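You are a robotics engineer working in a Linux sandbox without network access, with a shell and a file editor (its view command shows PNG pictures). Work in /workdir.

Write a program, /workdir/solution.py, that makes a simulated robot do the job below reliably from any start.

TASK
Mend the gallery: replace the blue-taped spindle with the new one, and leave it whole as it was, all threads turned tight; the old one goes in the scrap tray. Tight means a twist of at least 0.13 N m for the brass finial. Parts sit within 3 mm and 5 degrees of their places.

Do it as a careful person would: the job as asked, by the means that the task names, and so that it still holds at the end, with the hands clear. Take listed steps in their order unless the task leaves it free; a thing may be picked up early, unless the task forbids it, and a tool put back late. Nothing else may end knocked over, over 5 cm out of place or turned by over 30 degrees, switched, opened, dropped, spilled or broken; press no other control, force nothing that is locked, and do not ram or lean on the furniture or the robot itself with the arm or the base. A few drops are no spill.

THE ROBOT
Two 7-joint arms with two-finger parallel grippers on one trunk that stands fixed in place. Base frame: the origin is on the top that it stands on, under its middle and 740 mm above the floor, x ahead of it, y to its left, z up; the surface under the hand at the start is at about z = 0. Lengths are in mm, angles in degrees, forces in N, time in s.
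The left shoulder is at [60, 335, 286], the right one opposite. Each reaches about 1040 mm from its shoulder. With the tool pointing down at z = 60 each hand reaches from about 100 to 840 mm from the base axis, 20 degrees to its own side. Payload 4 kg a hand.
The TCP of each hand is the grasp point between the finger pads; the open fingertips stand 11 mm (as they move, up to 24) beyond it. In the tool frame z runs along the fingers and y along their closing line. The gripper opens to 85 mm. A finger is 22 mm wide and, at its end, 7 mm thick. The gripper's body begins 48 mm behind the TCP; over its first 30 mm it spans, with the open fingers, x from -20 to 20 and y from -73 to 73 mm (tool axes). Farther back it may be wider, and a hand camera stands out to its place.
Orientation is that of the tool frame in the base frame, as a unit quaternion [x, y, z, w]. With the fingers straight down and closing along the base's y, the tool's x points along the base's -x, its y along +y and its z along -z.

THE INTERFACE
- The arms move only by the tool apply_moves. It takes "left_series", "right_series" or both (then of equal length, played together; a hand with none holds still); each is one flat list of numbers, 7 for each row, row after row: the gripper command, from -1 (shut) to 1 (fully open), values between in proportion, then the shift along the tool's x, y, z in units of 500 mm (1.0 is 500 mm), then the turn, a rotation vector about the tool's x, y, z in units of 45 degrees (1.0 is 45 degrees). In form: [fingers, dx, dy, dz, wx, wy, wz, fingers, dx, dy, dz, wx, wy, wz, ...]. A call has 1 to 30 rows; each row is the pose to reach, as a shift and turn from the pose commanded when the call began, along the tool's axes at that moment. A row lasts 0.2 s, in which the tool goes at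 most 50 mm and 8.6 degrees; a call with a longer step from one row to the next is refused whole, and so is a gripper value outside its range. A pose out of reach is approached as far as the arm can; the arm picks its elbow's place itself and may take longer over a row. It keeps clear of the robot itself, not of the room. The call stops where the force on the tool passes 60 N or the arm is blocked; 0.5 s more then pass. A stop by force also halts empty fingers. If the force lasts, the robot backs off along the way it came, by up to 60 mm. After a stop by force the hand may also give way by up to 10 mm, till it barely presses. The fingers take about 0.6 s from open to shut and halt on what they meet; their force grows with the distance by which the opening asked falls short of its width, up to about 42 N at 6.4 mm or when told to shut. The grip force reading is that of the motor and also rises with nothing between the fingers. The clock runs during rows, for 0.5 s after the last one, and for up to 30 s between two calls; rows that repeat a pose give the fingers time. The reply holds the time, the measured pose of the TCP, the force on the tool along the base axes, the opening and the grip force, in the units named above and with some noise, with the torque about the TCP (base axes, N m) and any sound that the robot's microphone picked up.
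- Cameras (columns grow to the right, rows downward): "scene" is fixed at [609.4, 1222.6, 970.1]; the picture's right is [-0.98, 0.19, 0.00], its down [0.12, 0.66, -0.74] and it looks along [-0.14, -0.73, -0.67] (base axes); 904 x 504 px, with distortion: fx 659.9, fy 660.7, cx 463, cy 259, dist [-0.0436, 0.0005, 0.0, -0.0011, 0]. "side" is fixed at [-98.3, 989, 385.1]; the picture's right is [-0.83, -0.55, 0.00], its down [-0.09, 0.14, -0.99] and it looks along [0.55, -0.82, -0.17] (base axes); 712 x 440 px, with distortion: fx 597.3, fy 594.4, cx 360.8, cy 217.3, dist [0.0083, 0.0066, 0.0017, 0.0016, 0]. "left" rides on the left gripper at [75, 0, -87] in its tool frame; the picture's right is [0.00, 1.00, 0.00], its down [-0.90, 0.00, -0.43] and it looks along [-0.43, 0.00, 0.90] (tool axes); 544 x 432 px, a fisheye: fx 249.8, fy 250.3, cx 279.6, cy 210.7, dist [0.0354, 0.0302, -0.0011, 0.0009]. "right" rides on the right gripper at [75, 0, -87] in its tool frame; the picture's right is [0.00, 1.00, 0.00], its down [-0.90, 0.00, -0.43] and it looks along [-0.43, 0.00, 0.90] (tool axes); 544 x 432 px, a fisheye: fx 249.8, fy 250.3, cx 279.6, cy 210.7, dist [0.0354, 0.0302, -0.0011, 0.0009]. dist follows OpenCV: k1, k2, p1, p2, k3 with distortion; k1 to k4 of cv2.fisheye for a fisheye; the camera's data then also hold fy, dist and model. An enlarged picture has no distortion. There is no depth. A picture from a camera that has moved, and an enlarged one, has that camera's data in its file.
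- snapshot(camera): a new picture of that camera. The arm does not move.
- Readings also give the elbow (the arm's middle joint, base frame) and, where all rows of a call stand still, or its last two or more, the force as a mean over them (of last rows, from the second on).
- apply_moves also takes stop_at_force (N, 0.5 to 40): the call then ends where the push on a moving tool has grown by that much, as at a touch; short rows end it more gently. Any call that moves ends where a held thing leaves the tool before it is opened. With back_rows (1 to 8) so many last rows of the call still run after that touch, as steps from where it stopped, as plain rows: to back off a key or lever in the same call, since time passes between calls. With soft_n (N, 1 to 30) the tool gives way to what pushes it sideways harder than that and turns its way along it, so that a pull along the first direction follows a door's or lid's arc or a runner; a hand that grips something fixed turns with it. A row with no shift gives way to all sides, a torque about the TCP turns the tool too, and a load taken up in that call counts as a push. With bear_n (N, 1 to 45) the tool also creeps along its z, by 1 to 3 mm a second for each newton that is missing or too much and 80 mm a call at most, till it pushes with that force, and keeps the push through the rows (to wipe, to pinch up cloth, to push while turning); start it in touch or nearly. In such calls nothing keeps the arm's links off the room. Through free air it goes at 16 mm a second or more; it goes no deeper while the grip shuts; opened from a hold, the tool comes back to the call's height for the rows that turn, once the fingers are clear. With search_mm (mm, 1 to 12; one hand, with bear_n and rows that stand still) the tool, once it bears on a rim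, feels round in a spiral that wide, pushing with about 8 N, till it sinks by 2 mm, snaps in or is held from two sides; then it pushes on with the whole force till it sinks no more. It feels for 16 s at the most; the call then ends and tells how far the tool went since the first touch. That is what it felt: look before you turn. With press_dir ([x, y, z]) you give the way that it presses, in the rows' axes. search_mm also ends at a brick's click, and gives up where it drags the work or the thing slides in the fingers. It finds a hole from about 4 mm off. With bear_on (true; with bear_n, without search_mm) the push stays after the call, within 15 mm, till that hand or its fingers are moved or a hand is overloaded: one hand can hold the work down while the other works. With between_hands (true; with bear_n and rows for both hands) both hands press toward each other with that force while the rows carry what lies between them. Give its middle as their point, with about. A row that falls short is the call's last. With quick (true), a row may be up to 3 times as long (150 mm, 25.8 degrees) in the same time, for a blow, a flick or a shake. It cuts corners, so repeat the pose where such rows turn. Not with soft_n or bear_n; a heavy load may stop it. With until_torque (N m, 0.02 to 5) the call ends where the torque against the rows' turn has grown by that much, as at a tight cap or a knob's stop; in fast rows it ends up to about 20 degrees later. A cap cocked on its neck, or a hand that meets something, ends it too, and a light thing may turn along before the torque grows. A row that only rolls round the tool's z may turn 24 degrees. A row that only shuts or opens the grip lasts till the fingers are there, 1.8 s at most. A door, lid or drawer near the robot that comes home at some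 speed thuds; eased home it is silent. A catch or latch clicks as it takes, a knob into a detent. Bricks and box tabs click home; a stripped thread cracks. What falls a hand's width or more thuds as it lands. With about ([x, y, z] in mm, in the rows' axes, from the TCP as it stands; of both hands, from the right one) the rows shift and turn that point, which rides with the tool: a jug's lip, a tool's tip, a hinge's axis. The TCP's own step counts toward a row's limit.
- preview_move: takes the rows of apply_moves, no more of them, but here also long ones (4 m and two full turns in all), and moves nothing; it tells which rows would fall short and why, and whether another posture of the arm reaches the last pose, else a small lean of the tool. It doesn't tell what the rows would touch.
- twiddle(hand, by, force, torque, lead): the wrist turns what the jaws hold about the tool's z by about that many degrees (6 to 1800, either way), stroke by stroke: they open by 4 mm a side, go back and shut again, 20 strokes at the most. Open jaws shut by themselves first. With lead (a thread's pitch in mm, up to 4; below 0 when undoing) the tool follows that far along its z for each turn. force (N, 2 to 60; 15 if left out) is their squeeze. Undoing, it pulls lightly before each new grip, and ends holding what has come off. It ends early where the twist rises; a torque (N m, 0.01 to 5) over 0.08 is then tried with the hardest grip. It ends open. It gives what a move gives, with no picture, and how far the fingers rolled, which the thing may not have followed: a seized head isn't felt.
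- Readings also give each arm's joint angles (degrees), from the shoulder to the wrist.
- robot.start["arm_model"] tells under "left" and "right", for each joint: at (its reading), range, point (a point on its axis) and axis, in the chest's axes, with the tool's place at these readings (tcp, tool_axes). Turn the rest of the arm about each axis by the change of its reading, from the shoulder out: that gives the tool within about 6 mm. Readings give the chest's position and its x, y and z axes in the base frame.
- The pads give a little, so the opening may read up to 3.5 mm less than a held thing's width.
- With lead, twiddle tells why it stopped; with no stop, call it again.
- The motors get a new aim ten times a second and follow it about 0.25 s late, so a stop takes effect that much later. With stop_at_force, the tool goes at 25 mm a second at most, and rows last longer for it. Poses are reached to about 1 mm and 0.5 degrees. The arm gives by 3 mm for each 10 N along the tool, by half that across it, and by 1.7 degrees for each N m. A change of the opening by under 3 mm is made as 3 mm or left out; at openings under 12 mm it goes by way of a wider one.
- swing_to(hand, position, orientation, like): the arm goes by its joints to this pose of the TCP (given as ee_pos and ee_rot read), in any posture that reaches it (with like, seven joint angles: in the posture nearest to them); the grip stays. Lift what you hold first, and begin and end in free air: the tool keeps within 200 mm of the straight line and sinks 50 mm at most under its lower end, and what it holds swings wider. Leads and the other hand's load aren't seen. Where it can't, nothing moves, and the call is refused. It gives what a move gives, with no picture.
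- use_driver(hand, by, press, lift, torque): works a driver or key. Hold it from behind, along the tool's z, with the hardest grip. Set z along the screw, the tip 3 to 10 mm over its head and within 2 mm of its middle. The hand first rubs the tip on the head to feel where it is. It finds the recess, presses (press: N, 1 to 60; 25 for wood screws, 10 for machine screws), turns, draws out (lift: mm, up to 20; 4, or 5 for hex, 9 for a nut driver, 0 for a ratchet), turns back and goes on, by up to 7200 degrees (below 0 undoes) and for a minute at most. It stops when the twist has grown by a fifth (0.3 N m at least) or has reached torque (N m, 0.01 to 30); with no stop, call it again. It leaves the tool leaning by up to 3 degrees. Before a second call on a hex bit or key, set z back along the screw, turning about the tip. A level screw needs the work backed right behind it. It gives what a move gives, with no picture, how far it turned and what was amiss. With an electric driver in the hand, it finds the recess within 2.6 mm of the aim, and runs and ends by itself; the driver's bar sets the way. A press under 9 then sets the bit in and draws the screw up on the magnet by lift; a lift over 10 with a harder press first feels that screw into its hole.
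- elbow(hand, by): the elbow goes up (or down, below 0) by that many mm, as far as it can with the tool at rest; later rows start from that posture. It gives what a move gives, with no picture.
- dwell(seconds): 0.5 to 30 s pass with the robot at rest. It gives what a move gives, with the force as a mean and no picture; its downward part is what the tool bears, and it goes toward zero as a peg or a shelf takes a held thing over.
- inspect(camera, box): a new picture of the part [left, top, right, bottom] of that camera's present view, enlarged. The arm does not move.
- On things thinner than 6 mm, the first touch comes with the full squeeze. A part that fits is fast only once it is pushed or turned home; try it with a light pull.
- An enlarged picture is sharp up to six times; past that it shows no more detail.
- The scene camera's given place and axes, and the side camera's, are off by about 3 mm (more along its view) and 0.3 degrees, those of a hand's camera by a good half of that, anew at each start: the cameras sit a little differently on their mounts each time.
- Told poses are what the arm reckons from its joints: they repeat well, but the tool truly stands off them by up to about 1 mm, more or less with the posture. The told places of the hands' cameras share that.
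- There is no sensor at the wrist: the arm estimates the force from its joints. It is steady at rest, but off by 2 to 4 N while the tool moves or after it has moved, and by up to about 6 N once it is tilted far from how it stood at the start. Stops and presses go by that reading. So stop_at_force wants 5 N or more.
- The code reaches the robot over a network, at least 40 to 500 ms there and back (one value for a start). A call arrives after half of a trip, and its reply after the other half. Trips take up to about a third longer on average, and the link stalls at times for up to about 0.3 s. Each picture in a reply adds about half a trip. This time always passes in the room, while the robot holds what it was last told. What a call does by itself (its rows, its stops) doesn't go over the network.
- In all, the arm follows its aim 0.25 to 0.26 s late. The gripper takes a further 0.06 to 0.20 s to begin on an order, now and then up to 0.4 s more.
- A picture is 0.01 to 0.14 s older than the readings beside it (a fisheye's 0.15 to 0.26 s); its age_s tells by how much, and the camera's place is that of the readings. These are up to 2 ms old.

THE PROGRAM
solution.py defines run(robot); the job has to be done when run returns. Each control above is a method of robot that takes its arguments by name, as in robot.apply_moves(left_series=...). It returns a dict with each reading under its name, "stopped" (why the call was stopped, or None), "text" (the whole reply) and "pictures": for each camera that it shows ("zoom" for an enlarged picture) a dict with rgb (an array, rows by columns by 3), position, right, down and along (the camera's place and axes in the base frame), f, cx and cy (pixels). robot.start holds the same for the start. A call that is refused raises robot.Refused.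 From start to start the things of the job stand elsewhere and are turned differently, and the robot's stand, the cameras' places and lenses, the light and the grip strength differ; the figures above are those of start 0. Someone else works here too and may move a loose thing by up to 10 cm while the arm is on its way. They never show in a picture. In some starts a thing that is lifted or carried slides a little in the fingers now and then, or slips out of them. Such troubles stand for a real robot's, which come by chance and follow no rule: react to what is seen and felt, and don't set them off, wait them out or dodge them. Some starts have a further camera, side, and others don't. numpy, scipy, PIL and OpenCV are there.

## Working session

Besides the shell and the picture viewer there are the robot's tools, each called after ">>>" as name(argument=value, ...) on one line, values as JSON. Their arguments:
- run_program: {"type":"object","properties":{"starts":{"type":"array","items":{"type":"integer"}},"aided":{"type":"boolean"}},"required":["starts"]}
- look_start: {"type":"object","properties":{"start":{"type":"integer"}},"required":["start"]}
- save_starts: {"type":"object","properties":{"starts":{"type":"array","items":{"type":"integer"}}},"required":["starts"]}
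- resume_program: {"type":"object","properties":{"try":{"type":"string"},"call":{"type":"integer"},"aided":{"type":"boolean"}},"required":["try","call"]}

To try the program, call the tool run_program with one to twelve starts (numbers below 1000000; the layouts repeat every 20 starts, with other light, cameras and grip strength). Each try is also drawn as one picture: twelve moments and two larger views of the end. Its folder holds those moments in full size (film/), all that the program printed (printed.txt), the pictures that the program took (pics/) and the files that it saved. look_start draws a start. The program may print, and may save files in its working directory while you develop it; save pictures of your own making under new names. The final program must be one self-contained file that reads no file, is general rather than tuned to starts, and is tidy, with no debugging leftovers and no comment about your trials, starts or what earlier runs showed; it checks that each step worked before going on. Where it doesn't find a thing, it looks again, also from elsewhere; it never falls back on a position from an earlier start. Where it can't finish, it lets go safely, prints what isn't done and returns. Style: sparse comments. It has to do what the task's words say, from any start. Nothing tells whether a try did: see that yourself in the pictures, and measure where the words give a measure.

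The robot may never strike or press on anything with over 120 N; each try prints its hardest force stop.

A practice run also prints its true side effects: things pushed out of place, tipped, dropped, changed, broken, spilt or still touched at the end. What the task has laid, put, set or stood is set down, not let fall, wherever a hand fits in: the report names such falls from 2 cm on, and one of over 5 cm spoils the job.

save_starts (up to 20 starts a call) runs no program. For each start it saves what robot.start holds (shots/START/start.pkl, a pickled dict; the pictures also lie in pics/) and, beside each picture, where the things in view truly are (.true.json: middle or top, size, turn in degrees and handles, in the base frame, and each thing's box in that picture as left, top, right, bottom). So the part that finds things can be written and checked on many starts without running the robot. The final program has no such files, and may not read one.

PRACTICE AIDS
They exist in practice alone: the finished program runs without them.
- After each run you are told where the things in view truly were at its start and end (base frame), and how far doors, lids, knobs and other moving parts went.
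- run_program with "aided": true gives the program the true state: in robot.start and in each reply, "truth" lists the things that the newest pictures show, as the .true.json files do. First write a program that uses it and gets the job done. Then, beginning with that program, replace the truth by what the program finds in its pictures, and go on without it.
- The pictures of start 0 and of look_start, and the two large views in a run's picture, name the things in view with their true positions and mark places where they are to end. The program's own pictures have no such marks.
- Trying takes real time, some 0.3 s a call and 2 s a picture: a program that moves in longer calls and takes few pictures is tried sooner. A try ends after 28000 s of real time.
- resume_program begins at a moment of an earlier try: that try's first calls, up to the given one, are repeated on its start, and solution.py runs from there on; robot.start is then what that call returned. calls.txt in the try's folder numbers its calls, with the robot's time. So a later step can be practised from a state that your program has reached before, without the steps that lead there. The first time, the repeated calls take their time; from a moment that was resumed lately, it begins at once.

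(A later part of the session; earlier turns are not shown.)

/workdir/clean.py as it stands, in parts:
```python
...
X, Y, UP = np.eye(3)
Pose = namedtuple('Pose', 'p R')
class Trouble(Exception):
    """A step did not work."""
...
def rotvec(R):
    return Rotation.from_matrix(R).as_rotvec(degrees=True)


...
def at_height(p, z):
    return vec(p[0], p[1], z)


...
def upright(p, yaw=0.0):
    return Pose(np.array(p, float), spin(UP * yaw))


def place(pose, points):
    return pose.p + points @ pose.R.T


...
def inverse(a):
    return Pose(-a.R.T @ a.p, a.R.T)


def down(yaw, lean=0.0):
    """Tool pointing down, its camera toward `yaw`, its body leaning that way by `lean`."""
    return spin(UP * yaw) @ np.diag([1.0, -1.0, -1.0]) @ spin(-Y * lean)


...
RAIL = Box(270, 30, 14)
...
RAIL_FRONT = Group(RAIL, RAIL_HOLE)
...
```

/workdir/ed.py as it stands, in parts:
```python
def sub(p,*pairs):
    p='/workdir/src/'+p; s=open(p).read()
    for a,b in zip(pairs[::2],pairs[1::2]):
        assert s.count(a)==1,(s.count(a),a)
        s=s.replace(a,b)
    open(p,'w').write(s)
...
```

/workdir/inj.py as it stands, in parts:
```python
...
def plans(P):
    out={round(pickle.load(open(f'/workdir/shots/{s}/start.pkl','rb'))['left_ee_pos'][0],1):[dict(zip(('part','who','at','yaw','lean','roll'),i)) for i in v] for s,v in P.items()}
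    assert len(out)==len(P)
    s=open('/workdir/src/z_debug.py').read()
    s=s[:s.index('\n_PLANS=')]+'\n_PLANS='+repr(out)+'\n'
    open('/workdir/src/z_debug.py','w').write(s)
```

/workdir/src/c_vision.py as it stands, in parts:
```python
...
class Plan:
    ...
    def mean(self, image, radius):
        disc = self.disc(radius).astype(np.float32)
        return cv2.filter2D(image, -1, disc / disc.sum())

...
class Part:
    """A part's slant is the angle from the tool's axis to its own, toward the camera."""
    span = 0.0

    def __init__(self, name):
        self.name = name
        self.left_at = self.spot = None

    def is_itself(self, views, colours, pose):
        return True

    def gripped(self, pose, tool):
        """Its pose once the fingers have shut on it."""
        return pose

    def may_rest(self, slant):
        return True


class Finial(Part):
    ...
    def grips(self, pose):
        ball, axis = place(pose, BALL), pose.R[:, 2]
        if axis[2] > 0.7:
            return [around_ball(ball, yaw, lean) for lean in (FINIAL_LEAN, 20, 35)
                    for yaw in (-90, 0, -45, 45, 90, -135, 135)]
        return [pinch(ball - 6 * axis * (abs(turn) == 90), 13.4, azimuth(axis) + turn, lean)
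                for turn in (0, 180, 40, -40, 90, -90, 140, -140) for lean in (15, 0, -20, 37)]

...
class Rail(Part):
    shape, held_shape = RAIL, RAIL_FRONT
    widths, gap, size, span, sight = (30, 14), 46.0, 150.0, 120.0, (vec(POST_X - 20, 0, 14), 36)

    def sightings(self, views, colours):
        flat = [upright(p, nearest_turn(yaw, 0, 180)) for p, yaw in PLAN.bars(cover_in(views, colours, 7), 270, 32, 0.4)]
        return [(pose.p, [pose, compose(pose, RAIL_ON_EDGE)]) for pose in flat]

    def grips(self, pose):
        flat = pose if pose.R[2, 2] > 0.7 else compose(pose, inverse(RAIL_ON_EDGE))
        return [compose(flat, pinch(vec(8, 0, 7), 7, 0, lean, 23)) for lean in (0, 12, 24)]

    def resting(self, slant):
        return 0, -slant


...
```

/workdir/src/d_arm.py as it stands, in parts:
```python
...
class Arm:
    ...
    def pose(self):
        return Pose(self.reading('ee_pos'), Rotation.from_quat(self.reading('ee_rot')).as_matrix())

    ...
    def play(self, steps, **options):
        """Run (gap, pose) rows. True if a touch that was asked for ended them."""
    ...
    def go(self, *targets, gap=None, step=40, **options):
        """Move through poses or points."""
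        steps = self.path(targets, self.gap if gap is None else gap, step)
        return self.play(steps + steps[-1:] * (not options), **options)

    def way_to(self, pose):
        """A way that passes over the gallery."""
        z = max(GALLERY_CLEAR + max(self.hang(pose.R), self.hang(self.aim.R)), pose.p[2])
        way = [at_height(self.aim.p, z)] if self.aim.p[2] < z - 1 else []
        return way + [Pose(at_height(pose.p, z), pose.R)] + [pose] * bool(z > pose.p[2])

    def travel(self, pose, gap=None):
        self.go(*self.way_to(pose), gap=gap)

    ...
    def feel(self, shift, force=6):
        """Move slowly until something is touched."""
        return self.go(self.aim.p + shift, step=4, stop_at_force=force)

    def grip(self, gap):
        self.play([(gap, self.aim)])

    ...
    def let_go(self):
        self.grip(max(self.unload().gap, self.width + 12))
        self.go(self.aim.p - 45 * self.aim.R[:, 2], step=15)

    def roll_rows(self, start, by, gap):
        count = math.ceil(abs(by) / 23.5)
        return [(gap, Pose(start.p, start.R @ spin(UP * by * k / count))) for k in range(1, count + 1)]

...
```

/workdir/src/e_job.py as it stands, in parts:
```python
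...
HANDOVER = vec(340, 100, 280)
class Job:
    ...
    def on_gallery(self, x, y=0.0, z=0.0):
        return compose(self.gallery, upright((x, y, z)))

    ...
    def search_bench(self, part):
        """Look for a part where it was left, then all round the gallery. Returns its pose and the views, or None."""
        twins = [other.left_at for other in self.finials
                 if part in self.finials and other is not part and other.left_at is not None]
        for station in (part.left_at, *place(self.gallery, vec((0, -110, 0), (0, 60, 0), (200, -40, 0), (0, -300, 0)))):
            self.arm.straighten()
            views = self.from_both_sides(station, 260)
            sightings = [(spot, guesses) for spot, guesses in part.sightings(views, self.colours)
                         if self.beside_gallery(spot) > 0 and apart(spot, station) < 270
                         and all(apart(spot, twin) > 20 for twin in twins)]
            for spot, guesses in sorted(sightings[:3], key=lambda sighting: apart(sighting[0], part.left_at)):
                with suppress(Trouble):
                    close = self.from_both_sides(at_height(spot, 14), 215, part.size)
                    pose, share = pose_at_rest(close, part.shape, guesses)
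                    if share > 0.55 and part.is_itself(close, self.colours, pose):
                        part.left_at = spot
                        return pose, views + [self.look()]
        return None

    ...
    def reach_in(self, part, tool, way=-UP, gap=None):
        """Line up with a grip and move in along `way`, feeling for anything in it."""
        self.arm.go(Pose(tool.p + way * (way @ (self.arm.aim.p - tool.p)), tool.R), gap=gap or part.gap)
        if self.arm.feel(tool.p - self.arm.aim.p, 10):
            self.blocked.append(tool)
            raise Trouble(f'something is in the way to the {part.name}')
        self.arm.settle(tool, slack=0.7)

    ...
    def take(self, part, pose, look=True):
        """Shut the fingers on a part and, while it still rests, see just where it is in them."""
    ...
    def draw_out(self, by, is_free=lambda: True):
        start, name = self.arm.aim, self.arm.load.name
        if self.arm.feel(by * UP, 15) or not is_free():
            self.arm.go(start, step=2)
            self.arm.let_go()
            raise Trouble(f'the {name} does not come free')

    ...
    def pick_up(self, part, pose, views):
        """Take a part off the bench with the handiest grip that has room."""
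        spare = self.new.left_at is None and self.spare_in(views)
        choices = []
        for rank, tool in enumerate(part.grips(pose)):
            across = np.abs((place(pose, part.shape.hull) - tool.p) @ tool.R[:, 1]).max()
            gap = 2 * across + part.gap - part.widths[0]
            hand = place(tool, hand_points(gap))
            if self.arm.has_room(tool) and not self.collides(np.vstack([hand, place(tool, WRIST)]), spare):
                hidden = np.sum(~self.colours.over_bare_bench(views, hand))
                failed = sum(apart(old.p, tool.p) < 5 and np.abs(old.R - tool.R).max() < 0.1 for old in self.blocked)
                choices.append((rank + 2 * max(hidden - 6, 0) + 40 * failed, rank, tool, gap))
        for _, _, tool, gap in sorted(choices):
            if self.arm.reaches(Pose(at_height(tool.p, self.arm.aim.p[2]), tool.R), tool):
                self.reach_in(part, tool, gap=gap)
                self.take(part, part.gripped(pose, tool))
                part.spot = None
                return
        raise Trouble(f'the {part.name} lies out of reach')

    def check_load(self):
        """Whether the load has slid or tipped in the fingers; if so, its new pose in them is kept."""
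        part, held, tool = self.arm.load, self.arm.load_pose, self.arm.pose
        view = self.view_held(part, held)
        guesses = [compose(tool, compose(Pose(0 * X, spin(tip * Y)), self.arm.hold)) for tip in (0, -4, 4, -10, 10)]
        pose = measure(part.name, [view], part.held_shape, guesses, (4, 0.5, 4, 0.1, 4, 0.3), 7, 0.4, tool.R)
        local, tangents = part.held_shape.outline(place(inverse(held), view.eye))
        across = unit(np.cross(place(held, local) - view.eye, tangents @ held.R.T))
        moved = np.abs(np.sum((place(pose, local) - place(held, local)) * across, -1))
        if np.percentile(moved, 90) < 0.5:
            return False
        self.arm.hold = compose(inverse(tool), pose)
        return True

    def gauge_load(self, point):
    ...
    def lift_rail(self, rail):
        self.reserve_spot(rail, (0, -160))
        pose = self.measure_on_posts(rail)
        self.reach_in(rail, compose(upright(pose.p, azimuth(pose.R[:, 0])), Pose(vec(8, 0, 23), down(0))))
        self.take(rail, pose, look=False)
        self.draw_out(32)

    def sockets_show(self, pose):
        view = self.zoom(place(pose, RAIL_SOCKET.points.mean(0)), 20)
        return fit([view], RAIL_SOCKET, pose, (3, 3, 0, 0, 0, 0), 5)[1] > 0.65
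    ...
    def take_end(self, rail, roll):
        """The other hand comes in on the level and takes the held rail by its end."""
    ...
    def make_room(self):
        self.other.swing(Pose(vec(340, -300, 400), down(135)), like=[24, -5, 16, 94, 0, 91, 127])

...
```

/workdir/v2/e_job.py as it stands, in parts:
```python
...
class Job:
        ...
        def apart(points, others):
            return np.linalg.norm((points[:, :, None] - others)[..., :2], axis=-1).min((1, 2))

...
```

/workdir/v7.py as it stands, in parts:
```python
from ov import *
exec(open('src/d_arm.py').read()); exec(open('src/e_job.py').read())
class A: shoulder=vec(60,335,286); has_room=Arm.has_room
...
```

```bash
cd /workdir; sed -n 288,372p src/e_job.py; cat src/z_debug.py inj.py lg.sh q.sh mk.sh; ls; ls runs 2>/dev/null | tail -20
```

```text
    def park(self, part):
        if part is self.rail and not self.right_way_up():
            self.turn_over(part)
        if part.spot is None:
            self.reserve_spot(part, (0, -160) if part is self.rail else (30, -190))
        spot, part.spot = part.spot, None
        turn, lean = part.resting(self.arm.slant)
        self.hover(spot, down(self.yaw + turn, lean))
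        with suppress(Trouble):
            self.check_load()
        self.arm.go(Pose(self.arm.aim.p, down(self.yaw + turn, part.resting(self.arm.slant)[1])))
        self.set_down(0)
        part.spot = spot

    def seat(self, locate, lead_in, slack):
        """Lower the held turned part into its place; where it stands proud, look again and feel round."""
        hover = self.arm.aim
        for shift in SEARCH:
            goal = locate()
            self.arm.settle(self.arm.tool_for(upright(goal + shift + (lead_in + 3) * UP)), self.arm.hold.p[None])
            self.arm.feel(-(lead_in + 8) * UP)
            if self.arm.load_pose.p[2] - goal[2] < slack:
                self.arm.let_go()
                return
            self.arm.go(self.arm.aim.p + 10 * UP, hover)
        raise Trouble(f'the {self.arm.load.name} does not go into its place')

    # ---- finials

    def measure_on_post(self, finial):
        """A finial's foot, and by how many degrees it is unscrewed."""
        foot = self.on_gallery(finial.post, z=RAIL_TOP).p
        views = self.from_both_sides(foot + BALL + 3 * UP, RAIL_TOP + 82, 26)
        guesses = [upright(foot + z * UP) for z in (0, 3, 6)]
        foot = measure(finial.name, views, FINIAL, guesses, (3, 3, 3, 0, 0, 0), 5, 0.5).p
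        if finial.seated is None:
            finial.seated = foot[2]
        return foot, (foot[2] - finial.seated) / PITCH * 360

    def measure_stud(self, finial):
        post = self.on_gallery(finial.post, z=POST_TOP)
        return measure('stud', [self.zoom(post.p + 18 * UP, 16)], STUD_END, [post], (2, 2, 0, 0, 0, 0), 4, 0.5).p

    def see_stud_bare(self, finial):
        above = self.on_gallery(finial.post, z=RAIL_TOP + 80).p
        self.stand(above, self.outward(above))
        self.measure_stud(finial)

    def turning_grip(self, foot, roll):
        """Close to the shoulder the grip is higher up the ball and leans outward."""
        yaw, away = self.outward(foot) + roll, spin(UP * self.outward(foot)) @ Y
        tool = around_ball(foot + BALL, yaw, 0, 14)
        for lean in np.arange(0, 8, 0.25):
            if self.arm.has_room(tool):
                break
            R = spin(away * lean) @ down(yaw)
            tool = Pose(foot + BALL - 19 * R[:, 2], R)
        return tool

    def turn_finial(self, finial, foot, by):
        """Turn a finial stroke by stroke, following its thread; clockwise above zero."""
        half = math.copysign(self.free_roll(foot), by)
        count = math.ceil(by / (2 * half))
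        self.reach_in(finial, self.turning_grip(foot, half))
        for k in range(count):
            z = np.clip(foot[2] - PITCH * by * k / count / 360, RAIL_TOP, RAIL_TOP + THREAD_TURNS * PITCH)
            push = -1.5 if by > 0 and not k else -0.7
            self.arm.stroke(self.turning_grip(at_height(foot, z), half), by / count, 20 if k else 0, finial.gap, push * UP)

    def leave_finial(self, finial):
        self.arm.grip(finial.gap)
        self.arm.go(self.arm.aim.p + 40 * UP, step=15)

    def unscrew(self, finial):
        """Turn a finial up to the end of its thread, but no farther: a free one falls off easily."""
        for _ in range(4):
            foot, undone = self.measure_on_post(finial)
            if undone > (THREAD_TURNS - 1) * 360:
                return at_height(foot, RAIL_TOP + THREAD_TURNS * PITCH)
            self.turn_finial(finial, foot, undone - THREAD_TURNS * 360)
            self.leave_finial(finial)
        raise Trouble(f'the {finial.name} does not come loose')

    def stud_shows(self, finial):
        with suppress(Trouble):


# ======== debugging wrapper (not part of the final program)
import pickle, traceback, inspect as _ins
_LOG=open('dbg.txt','w'); _FITS=[]; _N=[0]; _JOB=[]; _TRUTH={}
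np.set_printoptions(suppress=True,linewidth=200)
def _say(*a): print(*a,file=_LOG,flush=True)
def _who():
    return '/'.join([f.function for f in _ins.stack()[2:12][::-1] if f.function[0] not in '_<' and f.function not in('run','measure','go','play','travel','attempt','persist','move','bring','stand','look_from','look','zoom','g','view_held','from_both_sides') and f.filename==_who.__code__.co_filename])
_fit0=fit
def _fit(views,shape,guess,give,reach,axes=np.eye(3)):
    r=_fit0(views,shape,guess,give,reach,axes); w=_who()
    name=[k for k,v in globals().items() if v is shape][0]
    _say('  FIT',len(_FITS),w,name,r[0].p.round(2),'d',(r[0].p-guess.p).round(2),'rot',rotvec(r[0].R@guess.R.T).round(2),'share %.2f'%r[1])
    _FITS.append(dict(who=w,shape=name,pics=[v.lens['_n'] for v in views],eyes=[(v.eye,v.axes) for v in views],pose=tuple(r[0]),guess=tuple(guess),give=give,reach=reach,axes=axes,share=r[1]))
    return r
fit=_fit
_play0=Arm.play
_INJECT=[]
def _play(self,steps,**o):
    try:
        for inj in list(_INJECT):
            if self.load and inj['part'] in self.load.name and inj['who'] in _who():
                _INJECT.remove(inj); _inject(self,**inj)
        return _play0(self,steps,**o)
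    finally:
        P=self.pose; r=self.reply
        _say('#%d'%_N[0],r.get('t'),_who(),P.p,'e',(P.p-self.aim.p).round(1),'yaw %.1f'%self.yaw_of(P),np.degrees(P.R[:2,2]).round(1),'F',r[self.side+'_force'],'Mz',r[self.side+'_moment'][2],'w',self.width,r[self.side+'_grasp_force'],'j',np.round(r[self.side+'_joint angles']).astype(int),(r['stopped'] or '')[:150],*[l[:200] for l in r['text'].split('\n') if 'sound' in l or 'out of reach' in l])
Arm.play=_play
def _inject(arm,part,who,at,yaw=0,lean=0,roll=0):
    J=_JOB[0]; load=arm.load; back=arm.aim; _say('INJECT',part,who,at); print('INJECT',part,at)
    arm.travel(Pose(J.on_gallery(*at).p,down(yaw,lean)@spin(X*roll))); arm.load=None
    arm.grip(load.gap+10); arm.go(arm.aim.p-60*arm.aim.R[:,2]); arm.grip(0); arm.travel(Pose(at_height(back.p,max(back.p[2],220)),back.R)); arm.load=load
    arm.grip(0)
_cl0=Job.check_load
def _cl(self,*a,**k):
    h=self.arm.hold; m=_cl0(self,*a,**k); _say('  MOVED',h is not self.arm.hold,h.p.round(1),'slant %.1f'%self.arm.slant,'hold',self.arm.hold.p.round(1)); return m
Job.check_load=_cl
_at0=Job.attempt
def _at(self,step,*a):
    ok=_at0(self,step,*a)
    if not ok:
        m=('FAILED',step.__name__,*[x.name for x in a[:1]],'|',str(self.setback)[:150],'| t',self.arm.reply.get('t'),'#%d'%_N[0]); _say(*m); print(*m)
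    return ok
Job.attempt=_at
class _Spy:
    def __init__(s,r): s._r=r; s.start=r.start; s.Refused=r.Refused; s.pics=[]
    def __getattr__(s,k):
        f=getattr(s._r,k)
        def g(**kw):
            r=f(**kw); _N[0]+=1
            for p in (r.get('pictures') or {}).values():
                p['_n']=len(s.pics); s.pics.append(dict(p,rgb=cv2.imencode('.png',p['rgb'])[1],who=_who(),call=_N[0]))
                _say('#%d'%_N[0],'PIC',p['_n'],k,_who(),*[(t['name'][:9],t.get('centre'),t['yaw'],t.get('tilt')) for t in r.get('truth') or [] if any(n in t['name'] for n in('finial','spindle','rail','base'))])
            if k=='preview_move': _say('#%d'%_N[0],'PREVIEW',r['text'][:160].replace('\n',' '))
            if k=='swing_to': _say('#%d'%_N[0],'SWING',r.get('t'),r.get(kw['hand']+'_joint angles'),r['stopped'])
            return r
        return g
_init0=Job.__init__
def _init(self,r): _JOB.append(self); _init0(self,r)
Job.__init__=_init
_run=run
def run(robot):
    spy=_Spy(robot)
    _INJECT.extend(_PLANS.get(round(robot.start['left_ee_pos'][0],1),[]))
    try: _run(spy)
    except Exception as e:
        _say(traceback.format_exc()); print('EXC',repr(e)[:200],[f.name for f in traceback.extract_tb(e.__traceback__)][3:])
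    finally:
        J=_JOB[0]
        pickle.dump(dict(pics=spy.pics,fits=_FITS,mount=J.mount,grey=getattr(J.colours,'grey',0),bench=getattr(J.colours,'bench',0),gallery=J.gallery and tuple(J.gallery)),open('dbg.pkl','wb'))
_PLANS={363.6: [{'part': 'rail', 'who': 'fit_rail', 'at': (0, -170, 100), 'yaw': 0, 'lean': 0, 'roll': -80}], 367.1: [{'part': 'rail', 'who': 'park', 'at': (0, -170, 130), 'yaw': 0, 'lean': 0, 'roll': 85}], 394.1: [{'part': 'rail', 'who': 'fit_rail', 'at': (4, 3, 175), 'yaw': 1, 'lean': 0, 'roll': 0}]}
import pickle,re,sys
def plans(P):
    out={round(pickle.load(open(f'/workdir/shots/{s}/start.pkl','rb'))['left_ee_pos'][0],1):[dict(zip(('part','who','at','yaw','lean','roll'),i)) for i in v] for s,v in P.items()}
    assert len(out)==len(P)
    s=open('/workdir/src/z_debug.py').read()
    s=s[:s.index('\n_PLANS=')]+'\n_PLANS='+repr(out)+'\n'
    open('/workdir/src/z_debug.py','w').write(s)
#!/bin/sh
# lg.sh run from to [width]
awk -v a=$2 -v b=$3 '/^#/{n=substr($1,2)+0} n>=a&&n<=b' runs/$1/dbg.txt | sed -E 's/ +/ /g; s/\[ /[/g; s/ \]/]/g; s/(PIC [0-9]+ [a-z]+ [^ ]+).*/\1/' | cut -c1-${4:-210}
#!/bin/sh
# q.sh run from to [width]: condensed log
./lg.sh $1 $2 $3 ${4:-150} | grep -v "PIC\|settle\|search_bench \[\|back_off\|measure_on_posts \[" | awk '!/FIT/ || /share (0\.[5-9]|1)/ || !/share/'
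cd /workdir; cat src/[a-e]_*.py > clean.py; cat clean.py src/z_debug.py > solution.py; python3 -c "import ast;ast.parse(open('solution.py').read())"; wc -l clean.py
body.py
cam0.py
clean.py
dev.py
ed.py
inj.py
lg.sh
lib0.py
lib1.py
mk.sh
mont.py
ov.py
pics
q.sh
refit.pkl
refit.py
res.py
runs
shots
solution.py
src
start0
t1.py
t2.py
t3.py
t4.py
t5.py
t6.py
t7.py
truth.py
v0.py
v1.py
v2
v2.py
v3.py
v3a
v3b
v4.py
v5.py
v6.py
v7.py
024_start12
024_start2
024_start5
024_start8
024_start9
025_start2
025_start30
025_start31
025_start33
025_start35
025_start8
026_start2
027_start2
028_start2
029_start2
030_start2
031_start2
032_start13
032_start6
032_start7
```

```bash
cd /workdir; ./lg.sh 032_start6 185 240 170
```

```text
#185 PIC 47 inspect see_fitted
 FIT 77 see_fitted SPINDLE [326.53 288.13 22.71] d [0.6 -0.49 -0.29] rot [-0.43 -0.19 0.] share 0.99
#186 456.7 measure_posts [355.7 289.3 224.9] e [-0.2 0.7 -0.1] yaw 0.0 [-0.1 -0.] F [-1.4, 1.2, 0.3] Mz -0.13 w 85.1 0.0 j [8 5 0 118 0 57 -8] 
#187 PIC 48 inspect measure_posts
 FIT 78 measure_posts POST [236.21 288.15 121.] d [0.29 -0.4 0.] rot [0. 0. 0.] share 0.95
#188 PIC 49 inspect measure_posts
 FIT 79 measure_posts POST [459.8 288.53 121.] d [-0.12 -0.21 0.] rot [0. 0. 0.] share 0.89
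#189 458.6 lift_rail/reserve_spot [327.7 198.3 259.7] e [-0.3 -0. -0.3] yaw 0.1 [-0.1 0.1] F [-0.8, 1.7, -0.6] Mz -0.19 w 85.1 0.1 j [18 2 -9 113 0 64 -27] 
#190 PIC 50 snapshot lift_rail/reserve_spot
#191 460.6 lift_rail/reserve_spot [288.2 48. 259.9] e [-0. -0.2 -0.1] yaw 0.1 [-0.1 -0.] F [-0.3, 2.4, -0.3] Mz -0.2 w 85.1 0.0 j [35 12 -19 103 4 66 -55] 
#192 PIC 51 snapshot lift_rail/reserve_spot
#193 462.6 lift_rail/reserve_spot [409.1 124. 259.9] e [1. 0.6 -0.1] yaw 0.2 [-0.2 -0.] F [0.3, 1.7, -0.5] Mz -0.12 w 85.1 0.0 j [20 17 -13 96 4 68 -34] 
#194 PIC 52 snapshot lift_rail/reserve_spot
#195 464.7 lift_rail/reserve_spot [258.3 168.2 259.8] e [0.3 0. -0.2] yaw 0.1 [0. 0.] F [-0.5, 2.0, 0.6] Mz -0.12 w 85.1 0.1 j [22 -3 -16 119 -1 64 -37] 
#196 PIC 53 snapshot lift_rail/reserve_spot
#197 466.1 back_off/grip [258.4 168.2 259.7] e [0.4 0. -0.3] yaw 0.1 [-0.1 -0.] F [-0.6, 2.0, 0.6] Mz -0.12 w 85.1 0.1 j [22 -3 -16 119 -1 64 -37] 
#198 467.1 back_off [258.4 168.2 259.8] e [0.4 0. -0.2] yaw 0.1 [-0.1 -0.] F [-0.4, 1.9, 0.6] Mz -0.1 w 85.1 0.0 j [22 -3 -16 119 -1 64 -37] 
FAILED bring rail | there is no free place on the bench for the rail | t 467.1 #198
#199 469.6 see_rail_home/measure_on_posts [348. 289. 259.7] e [0.2 0.7 -0.3] yaw 71.0 [-0.2 -0.3] F [-0.4, 1.8, 0.7] Mz -0.2 w 85.1 0.1 j [6 1 -2 115 0 64 -78] 
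#200 PIC 54 inspect see_rail_home/measure_on_posts
#201 474.5 see_rail_home/measure_on_posts [347.4 288.3 259.5] e [-0.4 -0. -0.5] yaw -89.1 [0.1 0.1] F [-0.5, 2.1, -0.2] Mz -0.13 w 85.1 0.1 j [3 1 -5 115 0 64 81] 
#202 PIC 55 inspect see_rail_home/measure_on_posts
 FIT 80 see_rail_home/measure_on_posts RAIL [353.18 298.82 123.76] d [5.38 10.49 2.76] rot [0. -0.81 -0.1] share 0.27
 FIT 81 see_rail_home/measure_on_posts RAIL [339.92 280.31 129.22] d [-7.88 -8.03 0.22] rot [0. -0.22 -0.05] share 0.24
 FIT 82 see_rail_home/measure_on_posts RAIL [339.4 290.76 146.14] d [-8.4 2.42 2.14] rot [0. -0.22 -0.1] share 0.26
 FIT 83 see_rail_home/measure_on_posts RAIL [352.4 298.75 135.86] d [4.6 10.41 1.86] rot [0. -0.67 0.32] share 0.24
 FIT 84 see_rail_home/measure_on_posts RAIL [356.29 298.06 135.79] d [8.49 9.72 1.79] rot [0. -1.65 0.07] share 0.23
#203 476.4 back_off/grip [347.5 288.3 259.5] e [-0.3 -0. -0.5] yaw -89.0 [0.1 0.1] F [-0.5, 2.1, -0.3] Mz -0.14 w 85.1 0.0 j [3 1 -5 115 0 64 81] 
#204 477.4 back_off [347.5 288.3 259.5] e [-0.3 -0. -0.5] yaw -89.0 [0.1 0.1] F [-0.4, 2.1, -0.2] Mz -0.13 w 85.1 0.0 j [3 1 -5 115 0 64 81] 
FAILED see_rail_home rail | the rail is not where it should be | t 477.4 #204
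#205 480.4 measure_posts [355.6 288.4 225.] e [-0.2 0. 0.] yaw 0.3 [-0.1 -0.1] F [1.1, -0.4, 0.5] Mz 0.01 w 85.1 0.1 j [6 5 -1 118 0 57 -8] 
#206 PIC 56 inspect measure_posts
 FIT 85 measure_posts POST [236.33 288.42 121.] d [0.53 0.27 0.] rot [0. 0. 0.] share 0.97
#207 PIC 57 inspect measure_posts
 FIT 86 measure_posts POST [460.02 288.4 121.] d [0.22 -0.12 0.] rot [0. 0. 0.] share 0.91
#208 482.2 lift_rail/reserve_spot [327.5 198.1 260.4] e [-0.5 -0.3 0.4] yaw 0.1 [0. 0.] F [-0.5, 1.0, 0.7] Mz -0.02 w 85.1 0.1 j [16 2 -10 113 0 64 -27] 
#209 PIC 58 snapshot lift_rail/reserve_spot
#210 484.0 lift_rail/reserve_spot [287.9 48.4 259.6] e [-0.1 -0. -0.4] yaw 0.2 [0. 0.] F [-1.0, 1.3, 0.1] Mz -0.2 w 85.1 0.2 j [34 12 -20 104 4 66 -56] 
#211 PIC 59 snapshot lift_rail/reserve_spot
#212 486.1 lift_rail/reserve_spot [408.4 123.8 259.5] e [0.4 0.4 -0.5] yaw 0.2 [-0.1 -0.1] F [-0.1, 1.5, 0.8] Mz -0.17 w 85.1 0.1 j [20 17 -14 96 4 67 -35] 
#213 PIC 60 snapshot lift_rail/reserve_spot
#214 488.2 lift_rail/reserve_spot [257.8 168.5 259.8] e [-0.2 0.1 -0.2] yaw 0.2 [0. -0.1] F [0.3, 2.3, -0.2] Mz -0.2 w 85.1 0.0 j [20 -4 -17 119 -1 64 -37] 
#215 PIC 61 snapshot lift_rail/reserve_spot
#216 489.7 back_off/grip [258.2 168.4 259.8] e [0.2 -0. -0.2] yaw 0.2 [-0.1 -0.1] F [0.3, 2.3, -0.2] Mz -0.2 w 85.1 0.0 j [20 -3 -17 119 -1 64 -37] 
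#217 490.7 back_off [258.2 168.5 259.8] e [0.2 0.1 -0.2] yaw 0.2 [0. -0.1] F [0.3, 2.3, -0.2] Mz -0.2 w 85.1 0.0 j [20 -3 -17 119 -1 64 -37] 
FAILED bring rail | there is no free place on the bench for the rail | t 490.7 #217
#218 493.3 see_rail_home/measure_on_posts [348. 289. 259.9] e [-0. 0.6 -0.1] yaw 70.9 [-0.2 -0.1] F [0.2, 0.9, -0.9] Mz -0.18 w 85.1 0.0 j [5 1 -3 115 0 64 -79] 
#219 PIC 62 inspect see_rail_home/measure_on_posts
#220 498.1 see_rail_home/measure_on_posts [347.9 288.5 260.] e [-0.1 0.1 0.] yaw -89.4 [0. -0.] F [-1.5, 1.9, -0.3] Mz -0.07 w 85.1 0.1 j [2 1 -6 115 0 64 81] 
#221 PIC 63 inspect see_rail_home/measure_on_posts
 FIT 87 see_rail_home/measure_on_posts RAIL [353.65 298.96 123.21] d [5.63 10.55 2.21] rot [-0. -0.86 -0.03] share 0.30
 FIT 88 see_rail_home/measure_on_posts RAIL [352.93 297.82 126.05] d [4.91 9.41 -2.95] rot [0. 0.1 0.31] share 0.29
 FIT 89 see_rail_home/measure_on_posts RAIL [341.62 292.67 142.03] d [-6.4 4.26 -1.97] rot [-0. -0.51 0.32] share 0.26
 FIT 90 see_rail_home/measure_on_posts RAIL [353.3 298.65 135.94] d [5.28 10.24 1.94] rot [-0. -0.06 0.48] share 0.23
 FIT 91 see_rail_home/measure_on_posts RAIL [354.59 297.57 135.92] d [6.57 9.16 1.92] rot [-0. -2.47 0.04] share 0.24
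#222 500.1 back_off/grip [347.9 288.5 260.] e [-0.1 0.1 0.] yaw -89.2 [0. -0.] F [-1.5, 1.8, -0.2] Mz -0.08 w 85.1 0.0 j [2 1 -6 115 0 64 81] 
#223 501.0 back_off [347.9 288.5 260.] e [-0.1 0.1 0.] yaw -89.2 [0. -0.] F [-1.5, 1.9, -0.2] Mz -0.08 w 85.1 0.0 j [2 1 -6 115 0 64 81] 
FAILED see_rail_home rail | the rail is not where it should be | t 501.0 #223
#224 504.0 measure_posts [355.8 288.3 224.8] e [-0.2 -0.1 -0.2] yaw 0.0 [0. -0.2] F [0.8, 1.1, -0.1] Mz -0.16 w 85.1 0.1 j [6 5 -2 118 0 57 -8] 
#225 PIC 64 inspect measure_posts
 FIT 92 measure_posts POST [236.25 288.35 121.] d [0.23 -0.08 0.] rot [0. 0. 0.] share 0.97
#226 PIC 65 inspect measure_posts
 FIT 93 measure_posts POST [459.97 288.34 121.] d [-0.05 -0.07 0.] rot [0. 0. 0.] share 0.89
#227 507.1 search_bench [347.8 289. 259.5] e [-0.2 0.6 -0.5] yaw 70.8 [-0. -0.2] F [-0.3, 2.4, 0.9] Mz -0.09 w 85.1 0.0 j [7 1 -1 115 0 64 -79] 
#228 PIC 66 snapshot search_bench
#229 512.1 search_bench [348.2 288.6 260.] e [0.2 0.2 0.] yaw -89.1 [-0. 0.2] F [0.1, 2.5, 0.4] Mz -0.21 w 85.1 0.1 j [4 1 -4 115 0 64 81] 
#230 PIC 67 snapshot search_bench
#231 514.8 search_bench [349.7 111.6 214.6] e [-0.3 -0.4 -0.4] yaw -117.4 [0.1 -0.1] F [-0.1, 2.0, 0.3] Mz -0.09 w 85.1 0.0 j [24 14 -15 109 4 57 76] 
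#232 PIC 68 inspect search_bench
#233 519.7 search_bench [350.4 112.5 214.6] e [0.4 0.5 -0.4] yaw 42.7 [-0. 0.1] F [-0.3, 0.8, -0.3] Mz -0.24 w 85.1 0.0 j [45 14 10 110 -3 57 -76] 
#234 PIC 69 inspect search_bench
 FIT 94 search_bench/pose_at_rest RAIL [348.69 111.08 0.] d [-1.31 -0.92 0.] rot [0. 0. 0.29] share 0.83
 FIT 95 search_bench/pose_at_rest RAIL [341.94 125.69 15.] d [-6.71 6.82 0.] rot [0. 0. 0.32] share 0.19
 FIT 96 search_bench/pose_at_rest RAIL [349.7 110.21 -1.12] d [1.01 -0.87 -1.12] rot [-1.59 -0.12 0.] share 0.83
#235 PIC 70 snapshot search_bench
#236 PREVIEW every row is in reach
#237 522.2 pick_up/reach_in [357.1 112.9 215.] e [0.6 0.2 0.] yaw 11.5 [-0.1 0.1] F [-0.6, 1.5, -0.4] Mz -0.13 w 46.5 0.1 j [40 14 5 108 -1 58 -46] 
#239 532.9 pick_up/reach_in/feel [356.7 112.6 22.7] e [0.2 -0.1 -0.3] yaw 11.6 [-0.1 0.2] F [-1.1, 1.7, 1.6] Mz -0.09 w 46.5 0.0 j [39 36 4 122 -5 22 -42] 
#240 533.9 pick_up/reach_in/settle [356.8 112.5 23.1] e [0.3 -0.2 0.1] yaw 11.6 [-0. 0.1] F [-1.0, 1.6, 1.6] Mz -0.09 w 46.5 0.0 j [39 36 4 122 -5 22 -42] 
```

```bash
cd /workdir; grep -n "INJECT\|FAILED" runs/032_start6/dbg.txt | head; ./q.sh 032_start6 108 135 190
```

```text
199:INJECT rail park (0, -170, 130)
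208:FAILED bring rail | a pose is out of reach | t 376.2 #138
283:FAILED bring rail | there is no free place on the bench for the rail | t 467.1 #198
295:FAILED see_rail_home rail | the rail is not where it should be | t 477.4 #204
311:FAILED bring rail | there is no free place on the bench for the rail | t 490.7 #217
323:FAILED see_rail_home rail | the rail is not where it should be | t 501.0 #223
495:FAILED bring near finial | the near finial is held askew | t 747.4 #331
519:FAILED measure_on_post near finial | the near finial is not where it should be | t 772.4 #345
#108 316.5 lift_finial/draw_out/feel [236.8 289.5 194.3] e [0. 0.2 0.4] yaw 53.7 [-4.4 -6.2] F [-1.0, 1.7, -0.3] Mz -0.18 w 25.7 33.2 j [-50 -6 -46 134 -13 56 -42] 
 FIT 52 lift_finial/draw_out/stud_shows/measure_stud STUD_END [236.56 288.82 121.] d [-0.83 -0.83 0.] rot [0. 0. 0.] share 0.96
#110 322.1 park/hover [313.7 187.9 79.6] e [-0.3 -0.4 1.] yaw -89.8 [-0.2 8.1] F [-1.0, 1.2, -0.4] Mz -0.24 w 25.7 33.9 j [-2 36 -52 128 49 47 4] 
 FIT 53 park/check_load FINIAL [313.3 189.94 44.36] d [0.18 0.6 -1.75] rot [-3.39 -0.11 0.12] share 0.85
 FIT 54 park/check_load FINIAL [313.31 189.93 44.42] d [0.19 -1.74 -1.86] rot [-7.16 -0.13 0.11] share 0.85
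 FIT 55 park/check_load FINIAL [313.29 190. 44.12] d [0.15 3. -1.97] rot [-0.11 -0.11 0.15] share 0.87
 FIT 57 park/check_load FINIAL [313.3 189.99 44.1] d [0.14 6.49 -2.27] rot [5.78 -0.08 0.16] share 0.85
 MOVED False [3.3 0.5 33.4] slant -7.9 hold [3.3 0.5 33.4]
#112 323.4 park [313.7 187.9 79.3] e [-0.3 -0.4 0.7] yaw -89.7 [-0.2 8.1] F [-0.9, 1.2, -0.3] Mz -0.23 w 25.7 34.0 j [-2 36 -52 128 49 47 3] 
#113 326.8 park/set_down/feel [313.8 188.6 33.6] e [-0.2 0.3 -0.] yaw -90.2 [-0.1 8.] F [-0.9, 2.9, 1.7] Mz -0.17 w 25.7 33.8 j [4 42 -44 130 59 40 -5] stopped in row 14 (left hand): the for
#114 327.9 park/set_down/let_go/grip [313.8 188.6 33.5] e [-0.2 0.3 -0.1] yaw -90.2 [-0.1 8.] F [-0.7, 3.1, 1.2] Mz -0.18 w 38.0 0.1 j [4 42 -44 130 59 40 -5] 
#115 329.3 park/set_down/let_go [314.1 182.4 77.8] e [0.1 0.3 -0.4] yaw -90.2 [-0.2 8.1] F [0.6, 0.9, -0.2] Mz -0.04 w 38.3 0.1 j [0 36 -51 127 49 46 4] 
#116 331.5 straighten/swing [313.9 181.8 349.6] e [-0.1 -0.3 -0.4] yaw -90.2 [0. 7.9] F [-0.4, 1.5, 0.8] Mz -0.22 w 38.0 0.0 j [-33 11 -81 97 16 88 40] 
#117 SWING 335.8 [-11.4, 2.8, -10.7, 94.7, 0.5, 82.5, 0.7] None
#118 337.8 see_stud_bare [236.7 289.6 215.2] e [-0.7 -0. 0.2] yaw -14.3 [0.2 0.1] F [-0.3, 1.3, 0.3] Mz -0.14 w 85.1 0.1 j [-7 -11 -15 134 -4 56 8] 
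 FIT 58 see_stud_bare/measure_stud STUD_END [236.81 288.71 121.] d [-0.59 -0.93 0.] rot [0. 0. 0.] share 1.00
#120 340.0 lift_rail/reserve_spot [329.2 199.2 259.9] e [-0.1 -0.4 -0.1] yaw 0.2 [0.1 0.2] F [-0.7, 2.1, 0.7] Mz -0.12 w 85.1 0.0 j [-1 3 -28 113 2 64 -28] 
 FIT 59 lift_rail/measure_on_posts RAIL [347.61 288.77 120.19] d [-1.78 -0.78 -0.81] rot [-0. -0.18 -0.01] share 0.94
#126 351.8 lift_rail/reach_in [355.5 289. 259.9] e [-0.1 0.2 -0.1] yaw 0.0 [0. 0.1] F [-0.9, 0.7, 0.4] Mz -0.09 w 46.5 0.1 j [-7 3 -16 113 1 64 -9] 
#127 358.4 lift_rail/reach_in/feel [355.7 289.3 142.7] e [0.1 0.5 -0.5] yaw 0.0 [0. 0.1] F [-0.6, 0.3, 0.3] Mz -0.08 w 46.5 0.1 j [-8 15 -19 126 8 40 -16] 
#129 360.6 lift_rail/take/grip [355.7 289.3 142.9] e [0.1 0.5 -0.3] yaw 0.0 [0.1 0.1] F [0.2, 0.1, 1.9] Mz -0.16 w 30.0 33.6 j [-8 15 -19 126 7 40 -16] 
#130 362.8 lift_rail/draw_out/feel [356. 289. 175.2] e [0.4 0.2 0.] yaw 0.0 [0.1 0.1] F [-0.3, 1.7, -0.5] Mz -0.14 w 30.0 33.8 j [-9 11 -19 123 5 47 -13] 
INJECT rail park (0, -170, 130)
#132 367.6 park/hover [349.5 120.4 129.1] e [0.2 0.8 -0.9] yaw 0.5 [-0.2 57.1] F [0.9, -0.9, -0.2] Mz 0.02 w 30.0 33.5 j [72 75 24 70 21 110 -56] 
#133 368.8 park/hover/grip [349.5 120.4 129.] e [0.2 0.8 -1.] yaw 0.5 [-0.2 57.1] F [0.9, -0.9, -0.2] Mz 0.01 w 56.4 0.1 j [72 75 24 70 21 110 -56] 
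#134 371.9 park/hover [349.9 59. 135.6] e [0.6 -0.8 0.4] yaw -0.6 [1.2 57.] F [-0.4, -0.1, 0.1] Mz -0.42 w 56.4 0.5 j [87 92 70 56 -6 117 -24] 
#135 373.2 park/hover/grip [350.2 58.5 135.4] e [0.9 -1.3 0.2] yaw -0.6 [1.2 57.] F [-0.9, 0.5, -0.1] Mz -0.29 w 30.0 34.1 j [87 92 69 56 -6 117 -24] 
```

```bash
cd /workdir; python3 - <<'E'
import glob,re
for f in sorted(glob.glob('runs/0[23][0-9]_*/dbg.txt')):
    if f<'runs/024': continue
    out=[];cur=None
    for l in open(f):
        m=re.match(r'\s+FIT \d+ \S*pose_at_rest (\w+) .*share ([\d.]+)',l)
        if m:
            if cur is None: cur=[m[1],0]; out.append(cur)
            cur[1]=max(cur[1],float(m[2]))
        elif l.startswith('#'): cur=None
    print(f[5:-8],' '.join(f'{a[:3]}{b:.2f}' for a,b in out))
E
grep -c . runs/032_start13/printed.txt; ls runs/032_start13; cat ed.py
```

```text
024_start1 SPI0.15 SPI0.76 RAI0.92 FIN0.76 FIN0.77
024_start12 SPI0.25 SPI0.85 SPI0.87 RAI0.92 RAI0.88 RAI0.85 RAI0.93 RAI0.92
024_start2 RAI0.92 FIN0.85 FIN0.80 FIN0.89 FIN0.88 FIN0.27 FIN0.44 FIN0.34 FIN0.28 FIN0.93
024_start5 RAI0.87 FIN0.79 FIN0.68 FIN0.80 FIN0.83
024_start8 RAI0.88 FIN0.57 FIN0.81 FIN0.44 FIN0.49 FIN0.54 FIN0.08 FIN0.22 FIN0.56 FIN0.85 FIN0.31 FIN0.17 FIN0.13 FIN0.24 FIN0.25 FIN0.12 FIN0.17 FIN0.71
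024_start9 RAI0.94 FIN0.83 FIN0.93 FIN0.81 FIN0.86 FIN0.84 FIN0.96 FIN0.89
025_start2 RAI0.91 RAI0.48 RAI0.49 RAI0.44 RAI0.53 RAI0.45 RAI0.50 RAI0.40 RAI0.25 RAI0.48 RAI0.46 RAI0.44 RAI0.66 RAI0.50 RAI0.48 RAI0.47 RAI0.46 RAI0.42 RAI0.47 RAI0.51 RAI0.39 RAI0.34 RAI0.43 RAI0.48 RAI0.50 RAI0.42 RAI0.48 RAI0.40 RAI0.40 RAI0.67 RAI0.46 RAI0.48 RAI0.47 RAI0.45 RAI0.43 RAI0.45 RAI0.50 RAI0.39 RAI0.33 RAI0.47 RAI0.48 RAI0.46 RAI0.47 RAI0.42 RAI0.43 RAI0.50 RAI0.37 RAI0.26
025_start30 RAI0.99 FIN0.71 FIN0.71
025_start31 RAI0.89 FIN0.75 FIN0.78
025_start33 RAI0.92 FIN0.79 FIN0.76
025_start35 RAI0.20 RAI0.43 RAI0.16 RAI0.12 RAI0.39 RAI0.90 FIN0.83 FIN0.84
025_start8 RAI0.85 FIN0.51 FIN0.52 FIN0.55 FIN0.46 FIN0.52 FIN0.51 FIN0.51 FIN0.50 FIN0.49 FIN0.53 FIN0.49 FIN0.51 FIN0.59 FIN0.43 FIN0.40 FIN0.44 FIN0.41 FIN0.39 FIN0.41 FIN0.43 FIN0.42 FIN0.78 FIN0.45 FIN0.51 FIN0.42 FIN0.12 FIN0.24 FIN0.47 FIN0.15 FIN0.39 FIN0.48 FIN0.53 FIN0.53 FIN0.09 FIN0.23 FIN0.56 FIN0.52 FIN0.47 FIN0.50 FIN0.14 FIN0.24 FIN0.49 FIN0.16 FIN0.49 FIN0.48 FIN0.45 FIN0.44 FIN0.13 FIN0.25 FIN0.45 FIN0.15 FIN0.46 FIN0.50 FIN0.48 FIN0.47 FIN0.10 FIN0.23 FIN0.47 FIN0.16 FIN0.50 FIN0.52 FIN0.45 FIN0.41 FIN0.11 FIN0.23 FIN0.43 FIN0.15 FIN0.48 FIN0.46 FIN0.51 FIN0.46 FIN0.13 FIN0.24 FIN0.44 FIN0.16 FIN0.51 FIN0.51 FIN0.51 FIN0.50 FIN0.13 FIN0.25 FIN0.51 FIN0.17 FIN0.50
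030_start2 RAI0.10 RAI0.44 RAI0.40 RAI0.89 RAI0.90
032_start13 RAI0.85 RAI0.78 RAI0.84 FIN0.96 FIN0.97 FIN1.00
032_start6 RAI0.83 FIN0.90 FIN1.00 FIN1.00
032_start7 RAI0.92 RAI0.57 RAI0.44 RAI0.49 RAI0.93 RAI0.28 RAI0.33 RAI0.33 RAI0.93 RAI0.43 RAI0.60 RAI0.44 RAI0.34 RAI0.54 RAI0.11 RAI0.39 RAI0.23 RAI0.45 RAI0.41 RAI0.56 RAI0.32 RAI0.49 RAI0.48 RAI0.33 RAI0.47 RAI0.78
8
calls.txt
dbg.pkl
dbg.txt
film
film.png
pics
printed.txt
solution.py
def sub(p,*pairs):
    p='/workdir/src/'+p; s=open(p).read()
    for a,b in zip(pairs[::2],pairs[1::2]):
        assert s.count(a)==1,(s.count(a),a)
        s=s.replace(a,b)
    open(p,'w').write(s)
def cut(p,a,b,new):
    p='/workdir/src/'+p; s=open(p).read(); i=s.index(a); j=s.index(b,i)
    open(p,'w').write(s[:i]+new+s[j:])
```

```bash
cd /workdir; rm -rf v4a; cp -r src v4a; python3 - <<'E'
from ed import *
sub('c_vision.py',
"""    span = 0.0

    def __init__(self, name):""","""    span, least_fit = 0.0, 0.58

    def __init__(self, name):""",
"""    shape, held_shape = RAIL, RAIL_FRONT
""","""    shape, held_shape, least_fit = RAIL, RAIL_FRONT, 0.7
""")
sub('d_arm.py',
'''        """A way that passes over the gallery."""
''','''        """A way that passes over the gallery, unless the pose is straight above or below."""
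        if apart(self.aim.p, pose.p) < 10 and np.linalg.norm(rotvec(pose.R @ self.aim.R.T)) < 4:
            return [pose]
''')
sub('e_job.py',
"if share > 0.55 and part.is_itself","if share > part.least_fit and part.is_itself",
"""        self.take(rail, pose, look=False)
        self.draw_out(32)
""","""        self.take(rail, pose, look=False)
        self.draw_out(12)
        clear = self.arm.aim.p + 24 * UP
        self.arm.go(clear, clear, at_height(rail.spot + 8 * self.gallery.R[:, 0], clear[2]))
""",
"""                part.spot = None
                return
        raise Trouble(f'the {part.name} lies out of reach')
""","""                part.spot = None
                return
        if part is self.rail:
            self.drag_clear(place(pose, part.shape.hull))
        raise Trouble(f'the {part.name} lies out of reach')

    def drag_clear(self, corners):
        \"\"\"Slide what lies too near the gallery for the hand away from it, under the shut fingertips.\"\"\"
        top = at_height(corners.mean(0), corners[:, 2].max())
        y = place(inverse(self.gallery), top)[1]
        shift = (88 if y > 0 else -115) - y
        if shift * y > 0:
            R = down(self.yaw + math.copysign(90, y), 10)
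            self.arm.travel(Pose(top - 24 * R[:, 2] + 25 * UP, R), 0)
            if self.arm.feel(-35 * UP):
                pressed = self.arm.aim.p - 2 * UP
                self.arm.go(pressed, pressed + shift * self.gallery.R[:, 1], step=5)
""")
sub('z_debug.py',
"""    arm.travel(Pose(J.on_gallery(*at).p""","""    if roll: return _flip(J,arm,load,roll,at)
    arm.travel(Pose(J.on_gallery(*at).p""",
"""_cl0=Job.check_load""","""def _flip(J,arm,rail,by,at):
    other=J.other; hold=arm.hold
    arm.travel(Pose(HANDOVER, down(90))); pose=upright(place(arm.load_pose,7*UP)-7*UP,90)
    J.take_end(rail,90-by); arm.let_go(); other.play(other.roll_rows(other.aim,by,0))
    J.reach_in(rail,rail.grips(pose)[0],gap=60); arm.grip(0); other.load=None; other.grip(60); other.go(other.aim.p-90*other.aim.R[:,2]); J.make_room()
    arm.travel(Pose(J.on_gallery(*at).p,down(0))); arm.feel(-60*UP); arm.grip(56); arm.go(arm.aim.p+150*UP); arm.load=rail; arm.grip(0)
_cl0=Job.check_load""")
from inj import plans
plans({13:[('rail','park',(8,-160,70),0,0,180)],6:[('rail','park',(8,-160,70),0,0,90)],7:[('rail','park',(8,-48,105),0,0,0)],10:[('rail','park',(8,48,105),0,0,0)],11:[('rail','park',(8,-160,70),0,0,-90)]})
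E
sh mk.sh; grep -n "def path" -A12 src/d_arm.py | head -5
```

```text
1459 clean.py
84:    def path(self, targets, gap, step):
85-        steps, a = [], self.aim
86-        for target in targets:
87-            b = target if isinstance(target, Pose) else Pose(target, a.R)
88-            ends = [vec(*end.p, yaw, *rotvec(down(yaw).T @ end.R)) for end in (a, b) for yaw in [self.yaw_of(end)]]
```

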